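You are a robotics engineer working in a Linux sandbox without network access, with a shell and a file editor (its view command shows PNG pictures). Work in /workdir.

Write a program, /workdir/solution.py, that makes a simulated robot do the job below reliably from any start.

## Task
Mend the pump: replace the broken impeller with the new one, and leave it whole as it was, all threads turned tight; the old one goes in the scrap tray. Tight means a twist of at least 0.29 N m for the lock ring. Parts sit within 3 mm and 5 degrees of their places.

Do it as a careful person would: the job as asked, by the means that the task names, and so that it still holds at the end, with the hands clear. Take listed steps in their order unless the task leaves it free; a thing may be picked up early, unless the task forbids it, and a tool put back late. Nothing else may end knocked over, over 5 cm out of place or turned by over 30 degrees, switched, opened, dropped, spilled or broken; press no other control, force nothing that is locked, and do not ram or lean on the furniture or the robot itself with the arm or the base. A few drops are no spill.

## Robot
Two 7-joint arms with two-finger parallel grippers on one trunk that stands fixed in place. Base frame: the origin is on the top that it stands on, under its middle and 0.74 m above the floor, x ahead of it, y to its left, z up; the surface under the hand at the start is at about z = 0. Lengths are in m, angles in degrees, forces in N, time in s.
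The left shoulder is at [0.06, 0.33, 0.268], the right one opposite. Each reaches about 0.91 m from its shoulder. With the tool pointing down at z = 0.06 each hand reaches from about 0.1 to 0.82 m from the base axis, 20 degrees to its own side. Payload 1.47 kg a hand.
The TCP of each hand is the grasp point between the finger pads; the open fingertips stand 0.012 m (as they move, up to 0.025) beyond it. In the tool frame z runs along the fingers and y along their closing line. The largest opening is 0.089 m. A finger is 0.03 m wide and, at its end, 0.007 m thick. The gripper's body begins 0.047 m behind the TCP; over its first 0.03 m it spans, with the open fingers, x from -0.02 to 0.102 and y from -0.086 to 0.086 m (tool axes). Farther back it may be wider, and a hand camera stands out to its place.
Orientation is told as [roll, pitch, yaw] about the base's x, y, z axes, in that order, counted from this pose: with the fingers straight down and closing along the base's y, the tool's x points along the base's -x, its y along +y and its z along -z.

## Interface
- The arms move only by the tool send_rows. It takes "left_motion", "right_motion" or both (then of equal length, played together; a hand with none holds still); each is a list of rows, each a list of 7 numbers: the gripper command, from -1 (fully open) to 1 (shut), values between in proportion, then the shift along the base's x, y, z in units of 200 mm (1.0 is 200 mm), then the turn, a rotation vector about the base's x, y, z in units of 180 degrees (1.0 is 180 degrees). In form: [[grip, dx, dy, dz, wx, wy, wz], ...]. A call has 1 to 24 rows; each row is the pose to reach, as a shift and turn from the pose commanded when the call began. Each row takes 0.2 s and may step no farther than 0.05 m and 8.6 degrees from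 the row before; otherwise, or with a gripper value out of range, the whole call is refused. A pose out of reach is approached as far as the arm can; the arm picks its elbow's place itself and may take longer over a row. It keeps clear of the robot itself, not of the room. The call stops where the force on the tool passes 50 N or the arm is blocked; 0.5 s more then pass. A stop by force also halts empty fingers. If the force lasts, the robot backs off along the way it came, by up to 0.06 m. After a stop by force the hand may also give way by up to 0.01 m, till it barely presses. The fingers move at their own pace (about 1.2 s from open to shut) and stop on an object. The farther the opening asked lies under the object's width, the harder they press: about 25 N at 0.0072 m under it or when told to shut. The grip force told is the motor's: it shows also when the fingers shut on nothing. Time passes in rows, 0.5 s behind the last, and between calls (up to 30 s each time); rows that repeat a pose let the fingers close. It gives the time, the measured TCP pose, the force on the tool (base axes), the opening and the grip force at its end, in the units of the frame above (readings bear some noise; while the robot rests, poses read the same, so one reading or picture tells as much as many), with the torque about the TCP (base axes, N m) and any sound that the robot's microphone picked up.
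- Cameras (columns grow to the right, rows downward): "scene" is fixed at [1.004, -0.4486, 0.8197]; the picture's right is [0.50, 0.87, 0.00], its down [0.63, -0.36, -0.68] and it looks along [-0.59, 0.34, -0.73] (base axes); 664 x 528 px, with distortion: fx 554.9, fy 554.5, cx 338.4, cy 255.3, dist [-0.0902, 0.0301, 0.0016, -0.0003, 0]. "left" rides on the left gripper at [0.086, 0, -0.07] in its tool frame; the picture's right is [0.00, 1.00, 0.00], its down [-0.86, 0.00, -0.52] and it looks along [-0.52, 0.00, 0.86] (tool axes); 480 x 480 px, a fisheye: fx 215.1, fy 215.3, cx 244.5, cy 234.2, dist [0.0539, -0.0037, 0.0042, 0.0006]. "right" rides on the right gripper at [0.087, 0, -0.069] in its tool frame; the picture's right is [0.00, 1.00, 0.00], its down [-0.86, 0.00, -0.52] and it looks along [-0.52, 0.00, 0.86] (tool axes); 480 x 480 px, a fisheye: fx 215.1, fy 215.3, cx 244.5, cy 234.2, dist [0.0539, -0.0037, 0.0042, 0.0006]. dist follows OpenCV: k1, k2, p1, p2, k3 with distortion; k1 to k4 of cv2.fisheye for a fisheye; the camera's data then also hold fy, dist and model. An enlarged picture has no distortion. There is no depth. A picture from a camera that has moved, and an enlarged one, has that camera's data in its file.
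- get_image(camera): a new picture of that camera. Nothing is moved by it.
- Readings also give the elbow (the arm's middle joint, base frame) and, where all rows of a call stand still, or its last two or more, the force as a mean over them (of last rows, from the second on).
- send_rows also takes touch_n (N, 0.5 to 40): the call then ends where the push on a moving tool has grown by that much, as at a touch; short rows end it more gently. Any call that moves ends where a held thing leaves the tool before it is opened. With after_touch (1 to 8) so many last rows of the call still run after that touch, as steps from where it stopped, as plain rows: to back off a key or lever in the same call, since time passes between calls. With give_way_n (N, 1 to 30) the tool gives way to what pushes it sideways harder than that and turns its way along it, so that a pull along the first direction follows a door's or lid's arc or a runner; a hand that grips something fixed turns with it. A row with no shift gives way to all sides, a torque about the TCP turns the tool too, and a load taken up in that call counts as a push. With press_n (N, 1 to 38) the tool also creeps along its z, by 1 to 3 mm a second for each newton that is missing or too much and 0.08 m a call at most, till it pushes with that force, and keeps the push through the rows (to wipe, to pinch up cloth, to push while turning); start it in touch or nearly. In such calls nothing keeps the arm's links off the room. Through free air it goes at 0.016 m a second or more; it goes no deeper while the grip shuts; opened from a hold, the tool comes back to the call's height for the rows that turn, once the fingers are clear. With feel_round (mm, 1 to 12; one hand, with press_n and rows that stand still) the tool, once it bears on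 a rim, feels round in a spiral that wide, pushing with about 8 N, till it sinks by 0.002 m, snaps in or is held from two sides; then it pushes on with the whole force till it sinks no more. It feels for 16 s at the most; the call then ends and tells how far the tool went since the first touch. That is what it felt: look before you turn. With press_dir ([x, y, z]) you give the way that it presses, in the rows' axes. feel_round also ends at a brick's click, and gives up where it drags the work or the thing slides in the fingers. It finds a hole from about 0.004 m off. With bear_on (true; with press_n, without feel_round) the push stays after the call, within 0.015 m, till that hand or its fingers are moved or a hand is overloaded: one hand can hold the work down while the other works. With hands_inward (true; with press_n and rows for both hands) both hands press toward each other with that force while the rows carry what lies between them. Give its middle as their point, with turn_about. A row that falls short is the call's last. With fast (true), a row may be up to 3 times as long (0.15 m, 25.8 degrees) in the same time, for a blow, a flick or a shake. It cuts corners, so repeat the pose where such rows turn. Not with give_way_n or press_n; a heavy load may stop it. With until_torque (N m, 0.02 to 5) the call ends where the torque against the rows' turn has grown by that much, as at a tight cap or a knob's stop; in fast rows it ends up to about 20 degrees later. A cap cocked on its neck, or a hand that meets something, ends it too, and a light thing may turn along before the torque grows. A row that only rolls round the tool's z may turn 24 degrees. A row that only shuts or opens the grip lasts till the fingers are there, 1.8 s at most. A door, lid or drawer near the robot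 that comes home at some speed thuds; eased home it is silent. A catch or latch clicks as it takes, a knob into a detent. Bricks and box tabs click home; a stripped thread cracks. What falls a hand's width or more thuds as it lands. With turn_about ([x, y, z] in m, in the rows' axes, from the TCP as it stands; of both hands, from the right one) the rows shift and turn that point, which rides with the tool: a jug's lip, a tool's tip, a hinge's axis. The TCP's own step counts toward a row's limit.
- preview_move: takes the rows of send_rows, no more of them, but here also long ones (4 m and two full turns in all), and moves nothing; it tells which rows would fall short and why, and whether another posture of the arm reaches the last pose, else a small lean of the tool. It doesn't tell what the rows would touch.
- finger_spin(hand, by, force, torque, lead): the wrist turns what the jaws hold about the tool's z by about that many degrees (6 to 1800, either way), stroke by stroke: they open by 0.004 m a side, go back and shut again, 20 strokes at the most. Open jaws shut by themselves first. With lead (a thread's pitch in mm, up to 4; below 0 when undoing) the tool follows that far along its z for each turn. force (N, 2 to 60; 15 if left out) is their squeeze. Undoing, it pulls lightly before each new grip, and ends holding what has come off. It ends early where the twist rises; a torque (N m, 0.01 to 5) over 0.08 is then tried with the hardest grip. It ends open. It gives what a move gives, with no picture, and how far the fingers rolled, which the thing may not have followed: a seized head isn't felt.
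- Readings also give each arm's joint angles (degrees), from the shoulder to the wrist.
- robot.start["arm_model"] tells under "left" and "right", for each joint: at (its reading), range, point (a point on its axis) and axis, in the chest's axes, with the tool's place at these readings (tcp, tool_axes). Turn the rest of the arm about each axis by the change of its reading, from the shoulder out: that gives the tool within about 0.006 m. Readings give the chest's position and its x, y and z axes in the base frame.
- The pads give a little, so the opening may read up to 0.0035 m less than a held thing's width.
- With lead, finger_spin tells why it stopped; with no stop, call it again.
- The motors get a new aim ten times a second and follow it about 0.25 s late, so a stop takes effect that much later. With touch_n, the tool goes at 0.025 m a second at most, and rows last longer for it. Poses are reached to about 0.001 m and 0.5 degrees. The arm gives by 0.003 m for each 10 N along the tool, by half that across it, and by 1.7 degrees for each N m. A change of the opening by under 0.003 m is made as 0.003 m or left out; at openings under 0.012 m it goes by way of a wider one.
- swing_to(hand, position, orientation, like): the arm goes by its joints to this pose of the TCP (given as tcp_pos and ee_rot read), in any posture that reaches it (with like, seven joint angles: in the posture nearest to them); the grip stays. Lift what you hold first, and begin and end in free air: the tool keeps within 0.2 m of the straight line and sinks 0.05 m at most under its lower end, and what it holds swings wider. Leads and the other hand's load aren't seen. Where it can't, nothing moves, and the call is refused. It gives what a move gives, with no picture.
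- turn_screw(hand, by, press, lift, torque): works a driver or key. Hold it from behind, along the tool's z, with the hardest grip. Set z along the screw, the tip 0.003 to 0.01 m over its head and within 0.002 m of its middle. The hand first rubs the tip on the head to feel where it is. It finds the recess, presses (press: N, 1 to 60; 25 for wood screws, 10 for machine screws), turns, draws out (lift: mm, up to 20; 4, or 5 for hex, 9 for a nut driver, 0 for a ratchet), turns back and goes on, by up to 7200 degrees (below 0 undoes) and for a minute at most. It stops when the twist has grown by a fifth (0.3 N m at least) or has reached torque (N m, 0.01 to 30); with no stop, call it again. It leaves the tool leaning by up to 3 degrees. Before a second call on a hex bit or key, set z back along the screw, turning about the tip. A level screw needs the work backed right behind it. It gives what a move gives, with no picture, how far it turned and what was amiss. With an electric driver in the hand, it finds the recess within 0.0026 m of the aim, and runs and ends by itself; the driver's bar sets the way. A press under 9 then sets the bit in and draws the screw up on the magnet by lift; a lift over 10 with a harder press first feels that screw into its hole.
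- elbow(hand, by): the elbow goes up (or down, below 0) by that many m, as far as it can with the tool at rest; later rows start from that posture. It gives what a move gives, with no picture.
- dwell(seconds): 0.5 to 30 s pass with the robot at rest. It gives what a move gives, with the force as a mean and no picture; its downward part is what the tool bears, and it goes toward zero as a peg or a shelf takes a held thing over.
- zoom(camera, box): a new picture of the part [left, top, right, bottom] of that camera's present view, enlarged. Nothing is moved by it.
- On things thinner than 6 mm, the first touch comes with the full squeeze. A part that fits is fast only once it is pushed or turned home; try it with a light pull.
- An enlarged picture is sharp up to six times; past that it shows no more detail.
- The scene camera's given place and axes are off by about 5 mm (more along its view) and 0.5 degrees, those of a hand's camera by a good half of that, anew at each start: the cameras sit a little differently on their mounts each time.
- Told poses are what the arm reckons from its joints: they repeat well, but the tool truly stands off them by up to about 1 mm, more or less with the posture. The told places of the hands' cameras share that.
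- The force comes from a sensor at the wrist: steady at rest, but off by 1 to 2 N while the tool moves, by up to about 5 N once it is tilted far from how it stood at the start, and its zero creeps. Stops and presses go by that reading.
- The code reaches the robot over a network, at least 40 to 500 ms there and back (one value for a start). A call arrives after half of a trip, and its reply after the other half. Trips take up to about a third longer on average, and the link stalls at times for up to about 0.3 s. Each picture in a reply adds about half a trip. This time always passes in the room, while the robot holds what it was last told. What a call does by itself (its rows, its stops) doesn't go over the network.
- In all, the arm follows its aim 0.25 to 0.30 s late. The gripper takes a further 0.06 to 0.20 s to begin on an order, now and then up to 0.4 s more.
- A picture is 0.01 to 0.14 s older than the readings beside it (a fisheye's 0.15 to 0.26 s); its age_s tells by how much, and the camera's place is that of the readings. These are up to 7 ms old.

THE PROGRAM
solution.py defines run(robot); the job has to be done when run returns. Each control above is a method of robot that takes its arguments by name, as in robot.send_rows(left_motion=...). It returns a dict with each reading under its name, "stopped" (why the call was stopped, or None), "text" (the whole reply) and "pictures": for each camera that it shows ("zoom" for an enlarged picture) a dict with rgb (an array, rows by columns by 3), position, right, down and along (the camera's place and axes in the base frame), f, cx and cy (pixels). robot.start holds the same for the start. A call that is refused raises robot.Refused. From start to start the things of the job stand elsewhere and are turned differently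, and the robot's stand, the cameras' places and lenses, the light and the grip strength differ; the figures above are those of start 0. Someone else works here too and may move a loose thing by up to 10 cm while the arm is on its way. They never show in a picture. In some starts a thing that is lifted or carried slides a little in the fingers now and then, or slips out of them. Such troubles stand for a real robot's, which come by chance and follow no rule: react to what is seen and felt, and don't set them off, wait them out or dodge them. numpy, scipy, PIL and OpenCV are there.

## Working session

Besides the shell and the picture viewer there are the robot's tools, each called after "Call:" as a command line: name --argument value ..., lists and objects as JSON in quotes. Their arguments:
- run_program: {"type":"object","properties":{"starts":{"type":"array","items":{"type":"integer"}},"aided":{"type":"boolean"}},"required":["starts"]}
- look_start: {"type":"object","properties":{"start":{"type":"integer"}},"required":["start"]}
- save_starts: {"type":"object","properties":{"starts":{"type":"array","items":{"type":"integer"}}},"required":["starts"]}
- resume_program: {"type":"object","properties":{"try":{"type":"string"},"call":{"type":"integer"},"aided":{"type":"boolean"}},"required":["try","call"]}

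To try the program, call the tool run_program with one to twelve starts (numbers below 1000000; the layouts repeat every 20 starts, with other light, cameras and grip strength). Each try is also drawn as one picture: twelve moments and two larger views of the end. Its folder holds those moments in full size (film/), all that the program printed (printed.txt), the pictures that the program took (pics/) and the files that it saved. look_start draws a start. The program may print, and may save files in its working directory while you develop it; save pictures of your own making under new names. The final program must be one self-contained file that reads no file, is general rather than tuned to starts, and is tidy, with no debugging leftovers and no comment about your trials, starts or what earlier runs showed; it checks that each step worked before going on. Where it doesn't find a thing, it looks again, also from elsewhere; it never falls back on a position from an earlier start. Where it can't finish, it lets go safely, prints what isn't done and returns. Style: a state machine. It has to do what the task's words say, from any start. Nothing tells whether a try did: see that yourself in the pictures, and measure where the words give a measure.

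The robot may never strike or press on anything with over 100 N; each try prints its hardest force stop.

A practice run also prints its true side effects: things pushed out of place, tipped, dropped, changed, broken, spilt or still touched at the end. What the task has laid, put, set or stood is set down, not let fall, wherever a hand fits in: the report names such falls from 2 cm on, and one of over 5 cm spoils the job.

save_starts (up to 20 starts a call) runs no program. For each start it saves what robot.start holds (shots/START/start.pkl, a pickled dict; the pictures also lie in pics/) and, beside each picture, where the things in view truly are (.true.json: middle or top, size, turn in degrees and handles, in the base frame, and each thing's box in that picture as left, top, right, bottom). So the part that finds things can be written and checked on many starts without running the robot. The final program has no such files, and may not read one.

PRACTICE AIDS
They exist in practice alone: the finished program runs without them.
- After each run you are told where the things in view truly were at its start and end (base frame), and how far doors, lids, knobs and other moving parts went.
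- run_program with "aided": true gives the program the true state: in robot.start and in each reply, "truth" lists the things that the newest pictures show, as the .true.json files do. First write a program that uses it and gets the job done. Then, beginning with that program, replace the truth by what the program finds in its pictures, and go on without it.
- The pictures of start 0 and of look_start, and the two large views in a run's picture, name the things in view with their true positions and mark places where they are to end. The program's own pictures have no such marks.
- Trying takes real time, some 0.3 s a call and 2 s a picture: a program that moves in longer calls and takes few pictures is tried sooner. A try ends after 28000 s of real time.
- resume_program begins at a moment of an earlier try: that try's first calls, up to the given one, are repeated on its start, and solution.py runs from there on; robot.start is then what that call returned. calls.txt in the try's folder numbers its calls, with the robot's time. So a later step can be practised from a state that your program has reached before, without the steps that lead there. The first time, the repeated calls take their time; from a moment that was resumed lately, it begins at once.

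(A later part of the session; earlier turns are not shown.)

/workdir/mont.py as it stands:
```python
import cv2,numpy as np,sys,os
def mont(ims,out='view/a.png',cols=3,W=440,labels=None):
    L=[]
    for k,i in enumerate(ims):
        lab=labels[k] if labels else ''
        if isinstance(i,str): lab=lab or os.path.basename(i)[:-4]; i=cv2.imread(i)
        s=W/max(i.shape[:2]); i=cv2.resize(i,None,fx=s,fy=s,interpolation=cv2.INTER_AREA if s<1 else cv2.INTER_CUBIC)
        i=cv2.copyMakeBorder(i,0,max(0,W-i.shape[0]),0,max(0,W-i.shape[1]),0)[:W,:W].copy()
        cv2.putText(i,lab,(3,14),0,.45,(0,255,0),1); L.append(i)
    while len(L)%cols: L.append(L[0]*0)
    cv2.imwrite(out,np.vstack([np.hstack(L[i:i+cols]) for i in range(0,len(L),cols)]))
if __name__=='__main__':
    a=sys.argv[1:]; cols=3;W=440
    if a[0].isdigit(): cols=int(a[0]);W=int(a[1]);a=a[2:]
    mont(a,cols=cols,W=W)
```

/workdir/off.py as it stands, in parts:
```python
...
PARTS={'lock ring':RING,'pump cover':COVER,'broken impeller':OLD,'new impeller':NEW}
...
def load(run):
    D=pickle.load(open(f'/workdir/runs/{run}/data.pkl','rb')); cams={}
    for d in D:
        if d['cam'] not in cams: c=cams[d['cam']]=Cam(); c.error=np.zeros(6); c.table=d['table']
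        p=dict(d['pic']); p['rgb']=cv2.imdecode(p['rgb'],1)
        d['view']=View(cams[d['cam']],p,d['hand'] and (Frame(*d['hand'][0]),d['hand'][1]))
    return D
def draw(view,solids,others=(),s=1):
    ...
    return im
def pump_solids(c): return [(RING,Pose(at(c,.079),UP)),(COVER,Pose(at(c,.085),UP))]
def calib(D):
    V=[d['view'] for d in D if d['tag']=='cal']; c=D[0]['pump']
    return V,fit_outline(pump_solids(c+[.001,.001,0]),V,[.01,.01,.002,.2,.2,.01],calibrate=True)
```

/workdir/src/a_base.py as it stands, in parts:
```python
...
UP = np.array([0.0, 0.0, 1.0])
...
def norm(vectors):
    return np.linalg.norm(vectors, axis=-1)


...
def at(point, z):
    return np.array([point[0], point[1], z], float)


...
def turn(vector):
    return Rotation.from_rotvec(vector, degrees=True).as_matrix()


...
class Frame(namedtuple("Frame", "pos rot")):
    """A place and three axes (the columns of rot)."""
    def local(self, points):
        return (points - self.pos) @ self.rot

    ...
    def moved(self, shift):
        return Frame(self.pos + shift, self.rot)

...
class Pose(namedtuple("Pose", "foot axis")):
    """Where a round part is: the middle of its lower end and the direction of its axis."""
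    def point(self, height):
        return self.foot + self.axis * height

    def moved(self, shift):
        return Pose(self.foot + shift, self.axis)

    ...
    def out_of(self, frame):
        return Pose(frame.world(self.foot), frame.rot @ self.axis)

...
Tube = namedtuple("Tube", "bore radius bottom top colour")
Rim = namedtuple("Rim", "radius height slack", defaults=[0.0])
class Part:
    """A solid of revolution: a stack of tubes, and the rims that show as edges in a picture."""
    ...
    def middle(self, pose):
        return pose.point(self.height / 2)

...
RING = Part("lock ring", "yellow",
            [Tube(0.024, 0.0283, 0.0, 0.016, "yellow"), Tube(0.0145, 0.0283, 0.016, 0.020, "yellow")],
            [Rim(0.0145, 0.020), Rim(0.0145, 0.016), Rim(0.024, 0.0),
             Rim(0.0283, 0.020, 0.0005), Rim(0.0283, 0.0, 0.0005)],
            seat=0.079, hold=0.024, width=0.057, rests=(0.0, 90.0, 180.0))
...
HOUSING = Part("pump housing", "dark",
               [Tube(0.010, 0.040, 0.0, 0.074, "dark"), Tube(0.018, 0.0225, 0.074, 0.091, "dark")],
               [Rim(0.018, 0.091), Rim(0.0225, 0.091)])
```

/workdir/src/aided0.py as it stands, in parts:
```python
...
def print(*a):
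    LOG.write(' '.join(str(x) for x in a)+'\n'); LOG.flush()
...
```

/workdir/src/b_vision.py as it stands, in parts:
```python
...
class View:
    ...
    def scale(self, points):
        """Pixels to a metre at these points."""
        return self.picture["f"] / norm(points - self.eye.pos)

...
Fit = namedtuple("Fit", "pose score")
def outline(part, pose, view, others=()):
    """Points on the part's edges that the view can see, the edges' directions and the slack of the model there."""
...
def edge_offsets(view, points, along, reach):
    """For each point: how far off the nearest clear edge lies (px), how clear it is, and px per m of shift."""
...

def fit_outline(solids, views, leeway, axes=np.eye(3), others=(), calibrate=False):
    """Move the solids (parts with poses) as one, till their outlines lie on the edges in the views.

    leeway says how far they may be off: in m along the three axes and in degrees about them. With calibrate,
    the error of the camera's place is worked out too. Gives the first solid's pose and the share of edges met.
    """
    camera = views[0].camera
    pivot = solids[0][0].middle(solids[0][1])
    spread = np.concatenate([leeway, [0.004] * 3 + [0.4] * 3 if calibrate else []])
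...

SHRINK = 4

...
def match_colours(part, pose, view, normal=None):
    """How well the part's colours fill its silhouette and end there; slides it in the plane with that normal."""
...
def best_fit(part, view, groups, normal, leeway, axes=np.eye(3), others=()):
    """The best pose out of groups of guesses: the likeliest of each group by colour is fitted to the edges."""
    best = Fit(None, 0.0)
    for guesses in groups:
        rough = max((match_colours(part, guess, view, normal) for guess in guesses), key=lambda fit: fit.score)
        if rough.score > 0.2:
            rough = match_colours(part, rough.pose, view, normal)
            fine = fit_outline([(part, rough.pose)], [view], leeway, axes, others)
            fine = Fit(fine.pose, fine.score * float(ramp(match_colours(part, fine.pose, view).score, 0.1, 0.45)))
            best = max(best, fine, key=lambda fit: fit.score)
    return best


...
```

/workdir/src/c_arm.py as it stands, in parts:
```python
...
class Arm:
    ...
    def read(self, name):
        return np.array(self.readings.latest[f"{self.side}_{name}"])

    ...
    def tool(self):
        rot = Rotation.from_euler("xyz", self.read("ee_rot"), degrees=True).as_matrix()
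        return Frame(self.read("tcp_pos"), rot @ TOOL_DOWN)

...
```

View /workdir/view/a.png

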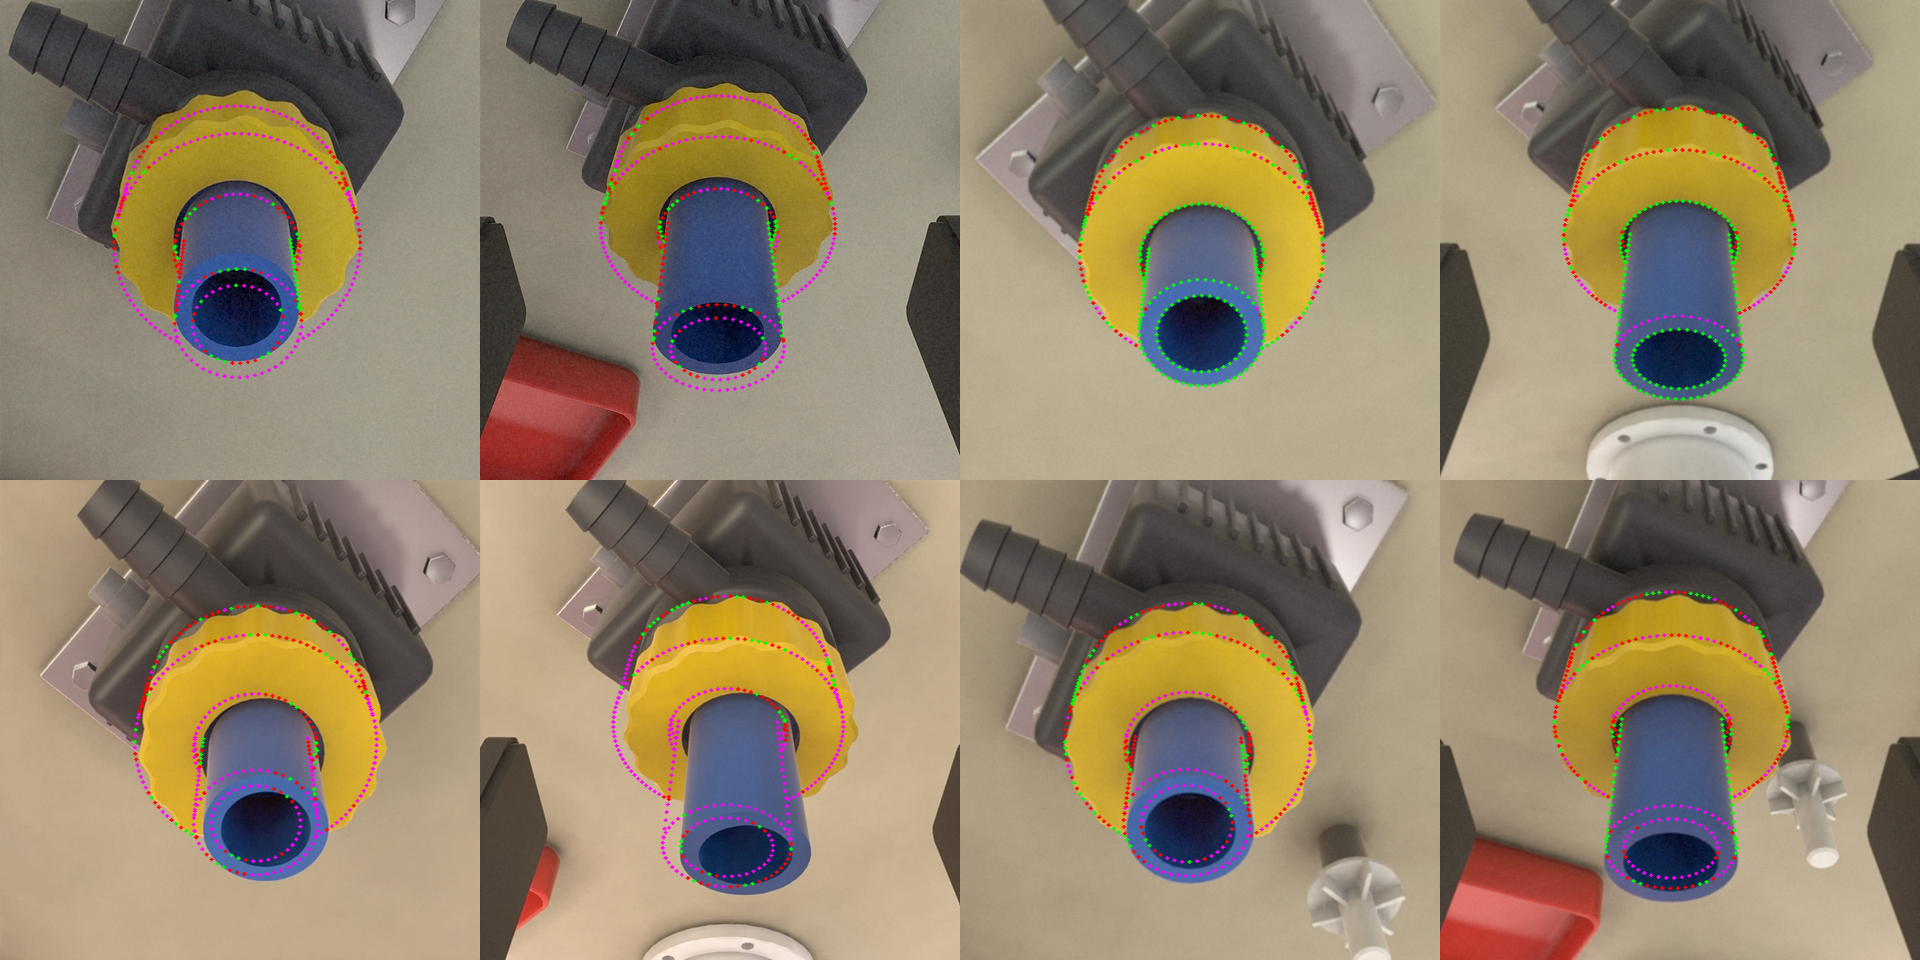

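```bash
cd /workdir && python3 - <<'E'
import re
s=open('src/a_base.py').read()
s+='''CLOSED = Part("closed pump", "yellow",
              RING.tubes + [Tube(0.009, 0.0125, 0.016, 0.052, "blue")],
              RING.rims + [Rim(0.009, 0.052), Rim(0.0125, 0.052)], seat=RING.seat)
'''
open('src/a_base.py','w').write(s)
s=open('src/b_vision.py').read()
a=s.index('def fit_outline'); b=s.index('SHRINK = 4')
s=s[:a]+'''def fit_outline(part, first, views, leeway, axes=np.eye(3), others=(), calibrate=False):
    """Move the part from its first pose till its outline lies on the edges in the views.

    leeway says how far it may be off: in m along the three axes and in degrees about them. With calibrate,
    the error of the camera's place is worked out too. The score is the share of the outline that meets edges.
    """
    camera, pose, pivot = views[0].camera, first, part.middle(first)
    spread = np.concatenate([leeway, [0.004] * 3 + [0.5] * 3 if calibrate else []])
    change, first_error = np.zeros(len(spread)), camera.error
    for reach in (0.004, 0.003, 0.002, 0.0015, 0.001, 0.0008, 0.0006, 0.0006):
        rows, offsets, weights, met = [], [], [], []
        for view in views:
            points, along, slack = outline(part, pose, view, others)
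            if len(points) < 20:
                continue
            offset, clarity, slope = edge_offsets(view, points, along, reach + slack.max())
            columns = [slope @ axes, np.radians(np.cross(points - part.middle(pose), slope) @ axes)]
            if calibrate:
                eye = view.eye
                columns += [-slope @ eye.rot, -np.radians(np.cross(points - eye.pos, slope) @ eye.rot)]
            noise = np.hypot(0.6, slack * view.scale(points))
            width = np.maximum(2 * noise, 0.5 * reach * view.scale(points))
            rows.append(np.hstack(columns))
            offsets.append(offset)
            weights.append(clarity / (1 + (offset / width) ** 2) ** 2 / (3 * noise) ** 2)
            met.append(clarity * (abs(offset) < 2 * noise))
        if not rows:
            return Fit(first, 0.0)
        rows, offsets, weights = np.vstack(rows), np.concatenate(offsets), np.concatenate(weights)
        change = change + np.linalg.solve(rows.T @ (rows * weights[:, None]) + np.diag(spread ** -2.0),
                                          rows.T @ (weights * offsets) - change / spread ** 2)
        pose = first.moved(-pivot).out_of(Frame(pivot + axes @ change[:3], turn(axes @ change[3:6])))
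        if calibrate:
            camera.error = first_error + change[6:]
    return Fit(pose, float(np.concatenate(met).mean()))


'''+s[b:]
s=s.replace("fit_outline([(part, rough.pose)], [view]","fit_outline(part, rough.pose, [view]")
s+='''

def calibrate(views, guess):
    """The closed pump's pose from close-ups all round it; also sets the error of the camera's place."""
    fits = [(view, best_fit(CLOSED, view, [[guess]], UP, [0.01, 0.01, 0.005, 1.0, 1.0, 1.0])) for view in views]
    fits = [(view, fit.pose) for view, fit in fits if fit.score > 0.5]
    if len(fits) < 4:
        return Fit(guess, 0.0)
    rows = np.vstack([np.hstack([np.eye(3), -view.told.rot]) for view, _ in fits])
    offsets = np.concatenate([CLOSED.middle(pose) - CLOSED.middle(guess) for _, pose in fits])
    change = np.linalg.solve(rows.T @ rows + np.diag([0.0, 0.0, 10.0, 0.05, 0.05, 0.05]), rows.T @ offsets)
    camera = views[0].camera
    camera.error = camera.error + np.concatenate([change[3:], np.zeros(3)])
    return fit_outline(CLOSED, guess.moved(at(change, 0.0)), [view for view, _ in fits],
                       [0.01, 0.01, 0.0007, 0.15, 0.15, 0.15], calibrate=True)
'''
open('src/b_vision.py','w').write(s)
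s=open('off.py').read()
s=s[:s.index('def pump_solids')]+'''def calib(D):
    V=[d['view'] for d in D if d['tag']=='cal']; c=D[0]['pump']
    return V,calibrate(V,Pose(at(c+[.004,-.003,0],.079),UP))
'''
open('off.py','w').write(s)
E
cat > /tmp/t1.py <<'E'
import sys; sys.path.insert(0,'/workdir')
from off import *
import time
ims=[]
for run in ['017_start0','017_start3','017_start8','017_start14']:
    D=load(run); c=D[0]['pump']; t=time.time()
    V,f=calib(D); print(run,'pump err',(f.pose.foot-at(c,.079))*1000,'tilt',round(f.pose.tilt,2),'score',round(f.score,2),'cam',V[0].camera.error*[1000,1000,1000,1,1,1],round(time.time()-t,2),V[0].camera.table)
    for v in V:
        g=fit_outline(CLOSED,f.pose,[v],[.01,.01,.01,3,3,.01]); print('   ',(g.pose.point(.02)-f.pose.point(.02))@v.hand[0].rot*1000,round(g.pose.tilt,2),round(g.score,2))
    for d in D:
        if d['tag'] not in('stand','gripped','held','after','far'): continue
        part=PARTS[d['name']]; v=d['view']; tool=v.hand[0]; tc=np.array(d['truth']['centre']); t=time.time()
        guess=Pose(tc-UP*part.height/2+[.004,-.004,0],UP)
        others=[(HOUSING,Pose(at(f.pose.foot,0),UP))]
        g=best_fit(part,v,[[guess]],UP,[.01,.01,.005,3,3,3],others=others)
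        if g.pose is None: print(d['tag'],d['name'],'NONE'); ims.append((draw(v,[]),d['tag']+' none')); continue
        e=(part.middle(g.pose)-tc)*1000
        print(f"{d['tag']:8s}{d['name']:16s} err{e} tilt {g.pose.tilt:.1f}/{d['truth']['tilt']} sc {g.score:.2f} col {match_colours(part,g.pose,v).score:.2f} foot in tool {tool.local(g.pose.foot)*1000} {time.time()-t:.2f}") if run in sys.argv or g.score<.6 or norm(e)>1.8 else 0
        if g.score<.6 or norm(e)>1.8: ims.append((draw(v,[(part,g.pose)],others),f"{d['tag']} {g.score:.2f} {e}"))
print(len(ims))
mont([i for i,_ in ims[:15]],cols=5,W=380,labels=[l for _,l in ims])
E
python3 /tmp/t1.py 017_start0
```

```text
017_start0 pump err [-0.45 -0.03  0.12] tilt 0.06 score 0.92 cam [ 0.14  4.23 -0.9  -0.44  0.42  0.34] 0.55 [159.24 150.93 128.88]
    [-0.27  0.02  0.1 ] 0.15 0.96
    [-0.01  0.08  0.28] 0.09 0.95
    [-0.21 -0.04  0.32] 0.11 0.95
    [0.16 0.04 0.07] 0.07 0.9
    [ 0.03  0.05 -0.11] 0.21 0.9
    [-0.04  0.   -0.04] 0.05 0.91
far     new impeller     err[-2.    0.05  0.64] tilt 0.5/0 sc 0.66 col 0.81 foot in tool [-203.56  -93.58  328.24] 0.05
far     new impeller     err[-2.39 -0.77  0.31] tilt 0.5/0 sc 0.72 col 0.78 foot in tool [ 19.66 225.23 328.4 ] 0.05
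far     new impeller     err[-2.39  0.72 -0.76] tilt 0.4/0 sc 0.81 col 0.81 foot in tool [ 182.99 -126.71  331.33] 0.05
held    lock ring        err[-0.43 -0.13 -0.12] tilt 0.3/0 sc 0.88 col 0.81 foot in tool [ 0.16 -0.16 23.92] 0.05
held    lock ring        err[-0.51 -0.   -0.34] tilt 0.3/0 sc 0.89 col 0.82 foot in tool [-0.76 -0.36 23.74] 0.06
held    lock ring        err[-0.91 -0.24  0.04] tilt 0.3/0 sc 0.89 col 0.82 foot in tool [-0.99 -0.44 23.86] 0.06
after   lock ring        err[-2.04  0.26 -1.56] tilt 1.0/0 sc 0.96 col 0.72 foot in tool [ -1.93  -1.44 191.75] 0.06
stand   pump cover       err[-0.02  0.27  0.98] tilt 0.1/0 sc 0.90 col 0.92 foot in tool [  0.77   0.06 103.72] 0.05
stand   pump cover       err[-0.02  0.28  0.68] tilt 0.1/0 sc 0.91 col 0.93 foot in tool [ 0.33 -0.78 80.52] 0.05
stand   pump cover       err[0.02 0.27 0.53] tilt 0.0/0 sc 0.94 col 0.92 foot in tool [-0.03  0.02 45.67] 0.05
gripped pump cover       err[-0.22  0.43  0.38] tilt 0.2/0 sc 0.95 col 0.76 foot in tool [-0.09 -0.21 45.82] 0.05
held    pump cover       err[0.17 0.13 0.5 ] tilt 0.2/0 sc 0.96 col 0.76 foot in tool [ 0.23 -0.28 45.6 ] 0.05
held    pump cover       err[-0.33  0.37  0.58] tilt 0.3/0 sc 0.96 col 0.78 foot in tool [ 0.   -0.13 45.62] 0.05
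held    pump cover       err[-0.18 -0.14  0.51] tilt 0.3/0 sc 0.97 col 0.76 foot in tool [-0.21 -0.41 45.59] 0.05
after   pump cover       err[-0.72  0.71  1.57] tilt 0.2/0 sc 0.86 col 0.88 foot in tool [ -0.57  -0.12 188.53] 0.05
stand   broken impeller  err[-1.19 -0.63  3.79] tilt 1.3/0 sc 0.66 col 0.81 foot in tool [ -2.07   0.53 145.  ] 0.05
stand   broken impeller  err[0.21 0.22 0.36] tilt 0.4/0 sc 0.88 col 0.78 foot in tool [  0.13  -0.16 112.24] 0.05
stand   broken impeller  err[0.2  0.42 0.17] tilt 0.3/0 sc 0.90 col 0.67 foot in tool [ 0.05 -0.06 77.43] 0.05
gripped broken impeller  err[0.21 0.81 0.5 ] tilt 0.4/0 sc 0.79 col 0.48 foot in tool [ 0.07 -0.33 77.1 ] 0.05
held    broken impeller  err[0.02 0.66 2.07] tilt 1.6/0 sc 0.84 col 0.66 foot in tool [-0.95 -0.23 76.41] 0.05
held    broken impeller  err[-0.51  1.04  1.36] tilt 1.9/0 sc 0.87 col 0.62 foot in tool [-0.63 -0.21 76.13] 0.05
held    broken impeller  err[-0.44  1.24  1.91] tilt 1.8/0 sc 0.67 col 0.60 foot in tool [-0.44 -0.35 76.38] 0.05
after   broken impeller  err[-0.67  0.11 -0.66] tilt 0.2/0 sc 0.80 col 0.90 foot in tool [ -0.2    0.03 185.96] 0.05
stand   new impeller     err[-0.67  0.01  0.08] tilt 0.2/0 sc 0.81 col 0.92 foot in tool [  0.02  -0.34 188.92] 0.05
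stand   new impeller     err[-0.4   0.12 -0.27] tilt 0.3/0 sc 0.76 col 0.89 foot in tool [  0.8   -0.51 110.97] 0.05
stand   new impeller     err[-0.17  0.17  0.44] tilt 0.7/0 sc 0.70 col 0.59 foot in tool [ 0.21 -0.16 74.55] 0.05
gripped new impeller     err[0.03 0.24 0.98] tilt 1.3/0 sc 0.32 col 0.26 foot in tool [ 0.1  -0.14 73.92] 0.05
held new impeller NONE
held    new impeller     err[0.49 0.44 1.  ] tilt 1.5/0 sc 0.38 col 0.24 foot in tool [ 0.43 -0.54 74.18] 0.05
held new impeller NONE
after   new impeller     err[54.14 -7.17 -4.48] tilt 2.2/0 sc 0.23 col 0.47 foot in tool [ 45.01  30.23 153.91] 0.05
stand   pump cover       err[-0.69  0.47  1.78] tilt 0.2/0 sc 0.86 col 0.88 foot in tool [ -1.05  -1.51 187.72] 0.05
stand   pump cover       err[-0.39  0.72  1.01] tilt 0.1/0 sc 0.92 col 0.95 foot in tool [-0.42 -1.3  79.89] 0.05
stand   pump cover       err[-0.33  0.63  0.71] tilt 0.1/0 sc 0.96 col 0.90 foot in tool [-0.23 -0.69 45.29] 0.05
gripped pump cover       err[-0.23  0.26  0.58] tilt 0.2/0 sc 0.96 col 0.76 foot in tool [-0.11 -0.28 45.32] 0.05
held    pump cover       err[-0.39  0.05  0.31] tilt 0.1/0 sc 0.97 col 0.78 foot in tool [-0.28 -0.25 45.49] 0.05
held    pump cover       err[-0.49  0.52  0.18] tilt 0.5/0 sc 0.95 col 0.76 foot in tool [-0.26 -0.72 45.52] 0.05
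held    pump cover       err[-0.27  0.28  0.52] tilt 0.5/0 sc 0.96 col 0.76 foot in tool [-0.12 -0.56 45.18] 0.05
after   pump cover       err[ 0.1  -0.05  1.29] tilt 0.1/0 sc 0.91 col 0.91 foot in tool [ -0.09  -0.15 103.91] 0.05
stand   lock ring        err[-1.86  0.2  -1.38] tilt 1.0/0 sc 0.95 col 0.71 foot in tool [ -0.94  -0.5  191.39] 0.05
stand   lock ring        err[-0.45  0.66  0.29] tilt 0.6/0 sc 0.89 col 0.72 foot in tool [ -7.23 -59.37  58.26] 0.05
stand   lock ring        err[-1.62 -0.12 -1.12] tilt 0.3/0 sc 0.95 col 0.72 foot in tool [  0.45  -0.6  191.02] 0.06
stand   lock ring        err[-1.23  0.19 -0.27] tilt 0.2/0 sc 0.92 col 0.79 foot in tool [-0.44 -0.21 59.37] 0.06
stand   lock ring        err[-1.16  0.32 -0.08] tilt 0.1/0 sc 0.90 col 0.85 foot in tool [-0.33 -0.1  24.18] 0.06
gripped lock ring        err[-0.43 -0.19 -0.06] tilt 0.1/0 sc 0.89 col 0.81 foot in tool [-0.36 -0.8  24.16] 0.06
held    lock ring        err[-1.14 -0.33 -0.35] tilt 0.2/0 sc 0.90 col 0.82 foot in tool [-0.34 -0.37 24.26] 0.06
held    lock ring        err[-0.9   0.1  -0.26] tilt 0.2/0 sc 0.90 col 0.81 foot in tool [-0.13 -0.24 24.26] 0.06
held    lock ring        err[-0.4   0.51 -0.09] tilt 0.4/0 sc 0.78 col 0.75 foot in tool [-0.43 -0.49 24.3 ] 0.06
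after   lock ring        err[-0.59  0.1  -0.56] tilt 1.7/0 sc 0.77 col 0.61 foot in tool [  0.29  -0.26 105.55] 0.06
017_start3 pump err [ 0.58 -0.21  0.03] tilt 0.03 score 0.87 cam [-0.31 -0.1  -0.59 -0.66 -0.12 -0.09] 0.52 [140.66 130.02 100.33]
    [-0.3  -0.02 -0.04] 0.14 0.94
    [-0.07 -0.01  0.19] 0.14 0.95
    [-0.03 -0.03  0.11] 0.17 0.93
    [-0.01 -0.02 -0.18] 0.16 0.86
    [ 0.05 -0.07  0.06] 0.42 0.85
    [0.13 0.02 0.17] 0.04 0.89
after   lock ring        err[ 0.69  0.72 -1.96] tilt 0.3/0 sc 0.95 col 0.73 foot in tool [ -0.28  -1.33 191.66] 0.05
stand   broken impeller  err[0.62 0.11 2.66] tilt 1.8/0 sc 0.52 col 0.78 foot in tool [  1.14  -1.22 146.62] 0.04
stand   broken impeller  err[ 1.79 -0.92  1.12] tilt 2.5/0 sc 0.54 col 0.76 foot in tool [  3.69  -0.7  111.25] 0.04
stand   broken impeller  err[ 2.34 -1.97 -0.72] tilt 7.2/0 sc 0.51 col 0.68 foot in tool [ 7.71  0.12 77.85] 0.04
held    broken impeller  err[ 1.3  -0.82  1.11] tilt 1.3/0 sc 0.77 col 0.69 foot in tool [ 1.15 -0.35 76.29] 0.04
held    broken impeller  err[1.38 0.26 1.38] tilt 1.8/0 sc 0.78 col 0.66 foot in tool [ 1.16 -0.02 76.  ] 0.05
stand   new impeller     err[ 1.6  -0.52  1.02] tilt 0.9/0 sc 0.69 col 0.77 foot in tool [ 1.29 -0.32 74.37] 0.05
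gripped new impeller     err[ 1.68 -0.64  1.31] tilt 1.4/0 sc 0.66 col 0.43 foot in tool [ 1.14 -0.32 73.98] 0.05
held    new impeller     err[ 4.11 -7.09 -2.53] tilt 2.2/0 sc 0.26 col 0.47 foot in tool [ 8.3   1.04 78.01] 0.05
held    new impeller     err[ 0.36 -0.6  -0.82] tilt 1.8/0 sc 0.45 col 0.40 foot in tool [-0.12 -0.39 76.21] 0.05
held    new impeller     err[ 1.91 -1.36  1.51] tilt 1.5/0 sc 0.54 col 0.40 foot in tool [ 1.3  -0.76 74.08] 0.04
after   new impeller     err[  6.06 -51.11   0.66] tilt 1.1/0 sc 0.15 col 0.49 foot in tool [ 37.22  35.85 148.93] 0.05
after   pump cover       err[1.5  0.03 1.21] tilt 0.1/0 sc 0.89 col 0.92 foot in tool [  1.55  -0.16 103.5 ] 0.05
stand   lock ring        err[ 0.51  0.82 -1.74] tilt 0.4/0 sc 0.95 col 0.72 foot in tool [  1.58  -0.95 191.54] 0.05
017_start8 pump err [0.47 0.92 0.02] tilt 0.02 score 0.87 cam [-3.76 -2.35  0.75 -0.31  0.12 -0.23] 0.53 [186.04 158.4  120.74]
    [0.03 0.07 0.05] 0.09 0.95
    [-0.33 -0.24  0.  ] 0.14 0.96
    [-0.18  0.06  0.31] 0.09 0.95
    [-0.07 -0.06  0.06] 0.07 0.89
    [0.1  0.21 0.11] 0.13 0.89
    [ 0.09 -0.08 -0.15] 0.02 0.91
far     new impeller     err[ 0.19  2.15 -0.93] tilt 0.3/0 sc 0.94 col 0.94 foot in tool [124.   -37.64 330.26] 0.04
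after   lock ring        err[-0.12  2.02 -1.06] tilt 0.5/0 sc 0.94 col 0.72 foot in tool [ -2.15  -1.52 191.26] 0.05
stand   broken impeller  err[-0.13  1.35  3.27] tilt 5.6/0 sc 0.53 col 0.77 foot in tool [  2.69  -0.51 146.36] 0.04
stand   broken impeller  err[ 2.25 -0.85 -0.74] tilt 6.8/0 sc 0.56 col 0.68 foot in tool [ 7.05 -0.79 77.98] 0.04
gripped broken impeller  err[ 0.45  2.47 -0.96] tilt 1.0/1 sc 0.97 col 0.51 foot in tool [-1.26 -1.43 78.45] 0.04
held    broken impeller  err[1.15 0.91 2.15] tilt 1.7/0 sc 0.81 col 0.74 foot in tool [-0.13 -1.09 77.33] 0.05
held    broken impeller  err[1.52 1.12 1.82] tilt 1.3/0 sc 0.76 col 0.69 foot in tool [ 1.37 -0.58 79.67] 0.05
held    new impeller     err[ 1.   -0.05  1.72] tilt 1.9/0 sc 0.56 col 0.36 foot in tool [-0.06 -0.82 73.97] 0.05
held    new impeller     err[1.36 0.14 1.83] tilt 1.7/0 sc 0.84 col 0.52 foot in tool [ 0.2  -1.05 77.25] 0.05
after   new impeller     err[  3.81 -51.19  -5.95] tilt 0.9/0 sc 0.25 col 0.46 foot in tool [ 40.33  32.32 155.62] 0.05
stand   pump cover       err[0.71 0.66 1.63] tilt 0.1/0 sc 0.87 col 0.89 foot in tool [  0.16  -0.04 188.37] 0.05
stand pump cover NONE
gripped pump cover NONE
after   pump cover       err[ 1.97 -0.14  1.4 ] tilt 5.1/9 sc 0.42 col 0.95 foot in tool [  0.04  -1.08 100.51] 0.05
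stand   lock ring        err[-0.13  2.04 -1.35] tilt 0.5/0 sc 0.95 col 0.72 foot in tool [ -1.32  -0.83 191.15] 0.05
017_start14 pump err [-1.   -1.01 -0.02] tilt 0.04 score 0.87 cam [ 1.65 -3.69  1.91  0.04 -0.09  0.03] 0.55 [162.51 144.64 110.92]
    [-0.49 -0.17  0.06] 0.32 0.94
    [-0.17  0.02  0.46] 0.13 0.96
    [-0.14 -0.    0.23] 0.24 0.95
    [-0.   -0.03  0.08] 0.23 0.87
    [-0.12 -0.22  0.16] 0.26 0.88
    [ 0.16  0.03 -0.16] 0.13 0.88
far     new impeller     err[-0.43 -2.31  0.12] tilt 0.4/0 sc 0.96 col 0.92 foot in tool [ 94.2   46.69 329.08] 0.04
far     new impeller     err[-0.47 -1.21  1.36] tilt 0.2/0 sc 0.70 col 0.91 foot in tool [-89.41  56.21 328.24] 0.05
far     new impeller     err[-1.65 -2.07  0.92] tilt 0.3/0 sc 0.78 col 0.87 foot in tool [  -6.96 -106.43  328.38] 0.05
held    lock ring        err[-1.82 -0.08 -1.32] tilt 0.5/0 sc 0.79 col 0.81 foot in tool [-1.08  1.19 25.03] 0.05
after   lock ring        err[-1.37  0.42 -2.05] tilt 1.1/0 sc 0.96 col 0.71 foot in tool [ -0.7    0.14 191.66] 0.05
stand   pump cover       err[-0.61 -1.68  1.09] tilt 0.0/0 sc 0.88 col 0.92 foot in tool [ -0.03   1.47 103.91] 0.05
stand   pump cover       err[-0.63 -1.58  0.75] tilt 0.1/0 sc 0.89 col 0.93 foot in tool [ 0.16  1.27 80.15] 0.05
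held    pump cover       err[-0.71 -1.69  0.22] tilt 0.6/0 sc 0.95 col 0.75 foot in tool [ 0.63  1.16 45.59] 0.05
after   pump cover       err[-1.11 -1.34  1.73] tilt 0.1/0 sc 0.84 col 0.88 foot in tool [ -0.41   1.22 188.47] 0.05
stand   broken impeller  err[-0.34 -1.86  0.92] tilt 0.5/0 sc 0.85 col 0.71 foot in tool [  3.35   0.75 148.17] 0.05
stand   broken impeller  err[-0.14 -2.51  1.14] tilt 0.5/0 sc 0.86 col 0.75 foot in tool [  3.74   1.14 111.15] 0.05
stand   broken impeller  err[-1.69  2.2   4.06] tilt 3.4/0 sc 0.38 col 0.67 foot in tool [-0.02  0.1  73.38] 0.04
gripped broken impeller  err[-3.35  5.62  1.56] tilt 3.3/0 sc 0.37 col 0.49 foot in tool [-4.74 -1.28 75.8 ] 0.04
held    broken impeller  err[-0.79 -2.38  2.09] tilt 1.5/0 sc 0.76 col 0.68 foot in tool [ 1.87  1.28 75.89] 0.05
held    broken impeller  err[ 0.51 -1.55  1.93] tilt 1.8/0 sc 0.76 col 0.65 foot in tool [ 0.16  0.6  76.15] 0.05
held    broken impeller  err[ 0.31 -0.8   1.74] tilt 1.8/0 sc 0.69 col 0.58 foot in tool [ 0.34  0.59 75.74] 0.05
stand   new impeller     err[-0.48 -1.72  0.34] tilt 0.6/0 sc 0.62 col 0.59 foot in tool [ 1.44  0.71 75.26] 0.05
gripped new impeller NONE
held    new impeller     err[-1.31 -2.09  1.14] tilt 2.0/0 sc 0.58 col 0.35 foot in tool [ 1.21  0.68 74.64] 0.05
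held    new impeller     err[-0.66 -2.16  1.86] tilt 1.5/0 sc 0.52 col 0.31 foot in tool [ 1.14  0.5  74.33] 0.05
held    new impeller     err[-0.2  -1.92  0.68] tilt 1.2/0 sc 0.29 col 0.25 foot in tool [ 1.44  0.69 74.71] 0.05
stand   pump cover       err[-0.93 -1.49  1.31] tilt 0.1/0 sc 0.85 col 0.88 foot in tool [  0.98   0.91 188.39] 0.05
stand   pump cover       err[-1.17 -1.44  0.56] tilt 0.1/0 sc 0.89 col 0.95 foot in tool [ 1.47  1.43 80.44] 0.05
stand   pump cover       err[-0.93 -1.67  0.24] tilt 0.2/0 sc 0.95 col 0.85 foot in tool [ 1.19  1.16 46.06] 0.05
held    pump cover       err[-1.52 -1.37  0.69] tilt 0.3/0 sc 0.94 col 0.76 foot in tool [ 0.94  1.2  46.22] 0.05
after   pump cover       err[-1.12 -1.68  1.12] tilt 0.0/0 sc 0.87 col 0.90 foot in tool [  1.06   1.12 104.08] 0.05
stand   lock ring        err[-1.28  0.43 -2.07] tilt 1.1/0 sc 0.96 col 0.72 foot in tool [  0.01   1.46 191.87] 0.05
72
```

View /workdir/view/a.png

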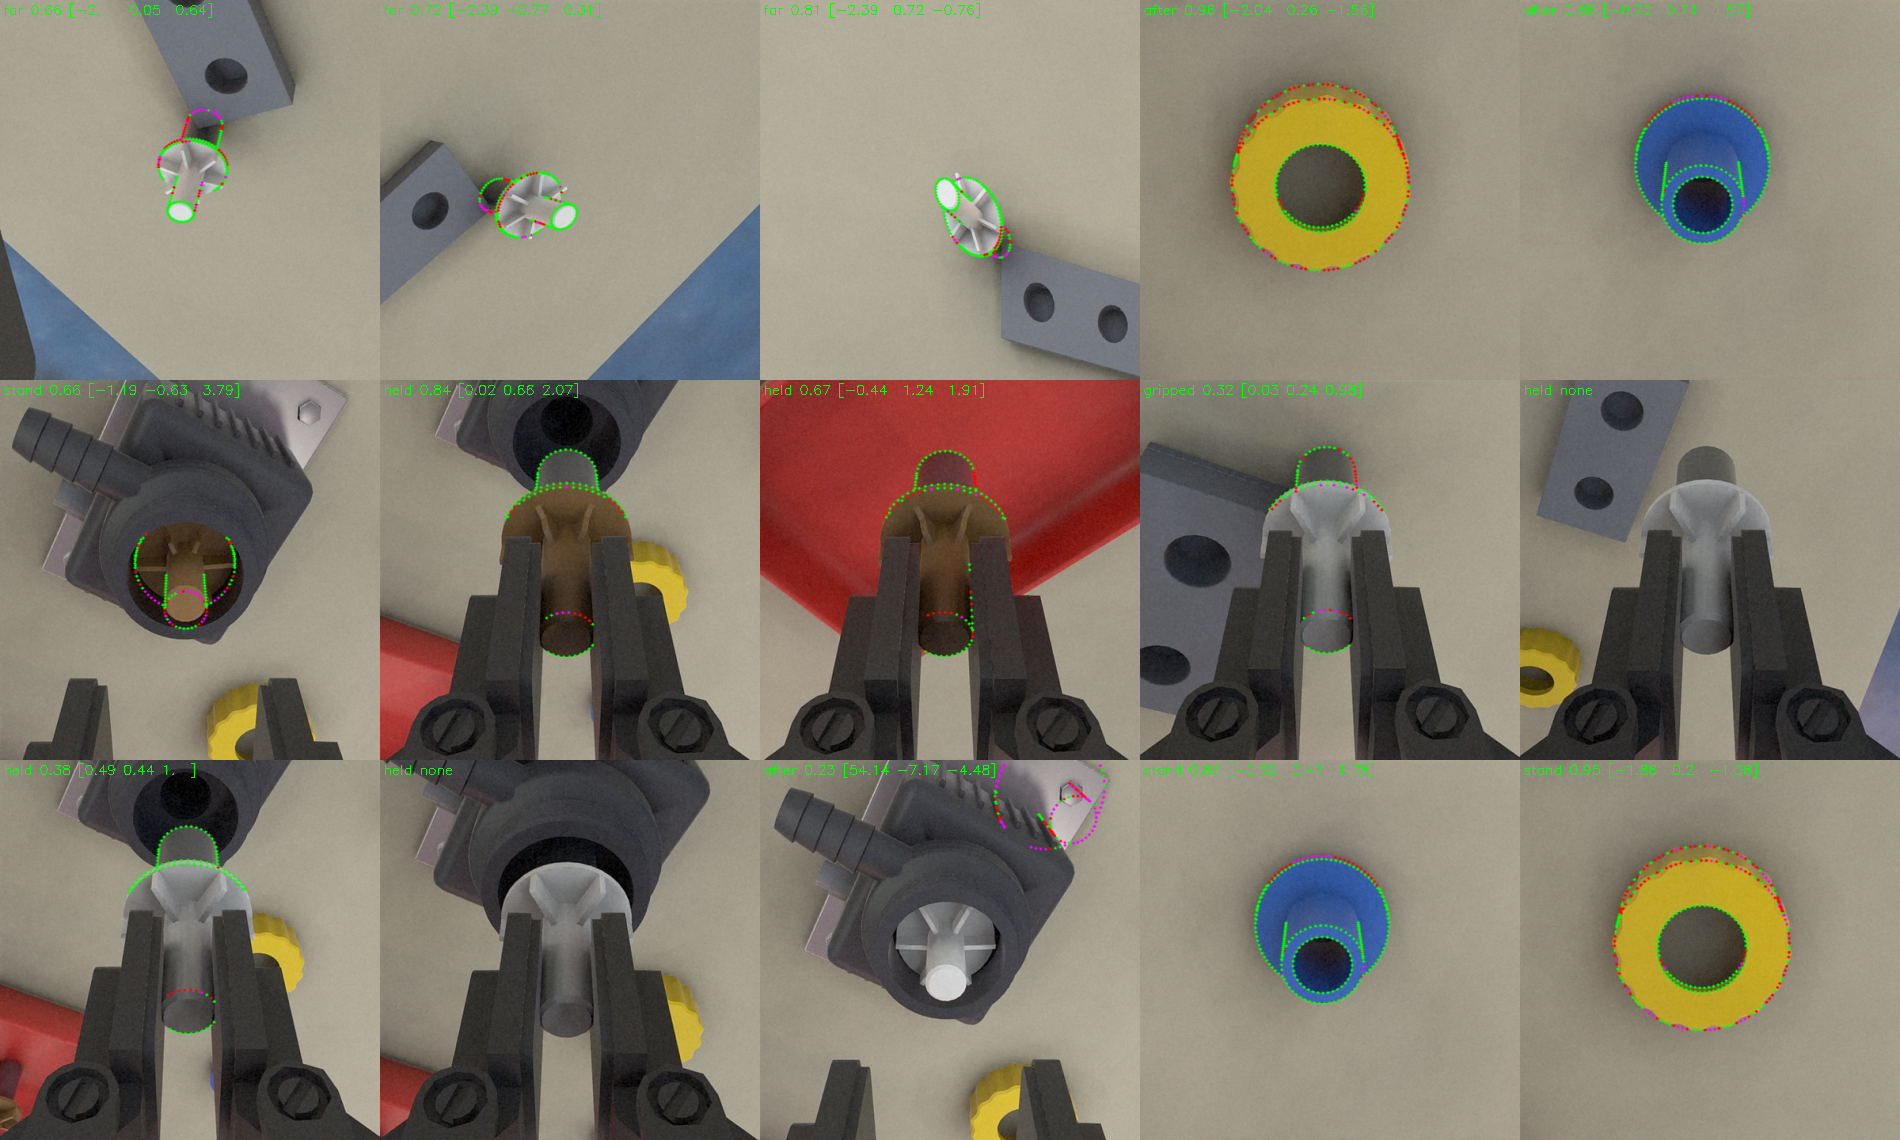

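```bash
cd /workdir && cat > /tmp/t2.py <<'E'
import sys; sys.path.insert(0,'/workdir')
from off import *
ims=[]
for run in ['017_start14','017_start0']:
    D=load(run)
    L=[d for d in D if d['name']=='new impeller' and d['tag'] in('stand','gripped')][-3:]
    for d in L:
        im=(255*(d['view'].picture['rgb'][...,::-1]/255.)**.8).astype(np.uint8); ims.append(im[70:410,70:410])
mont(ims,cols=3,W=620)
E
python3 /tmp/t2.py
```

```text
(no output)
```

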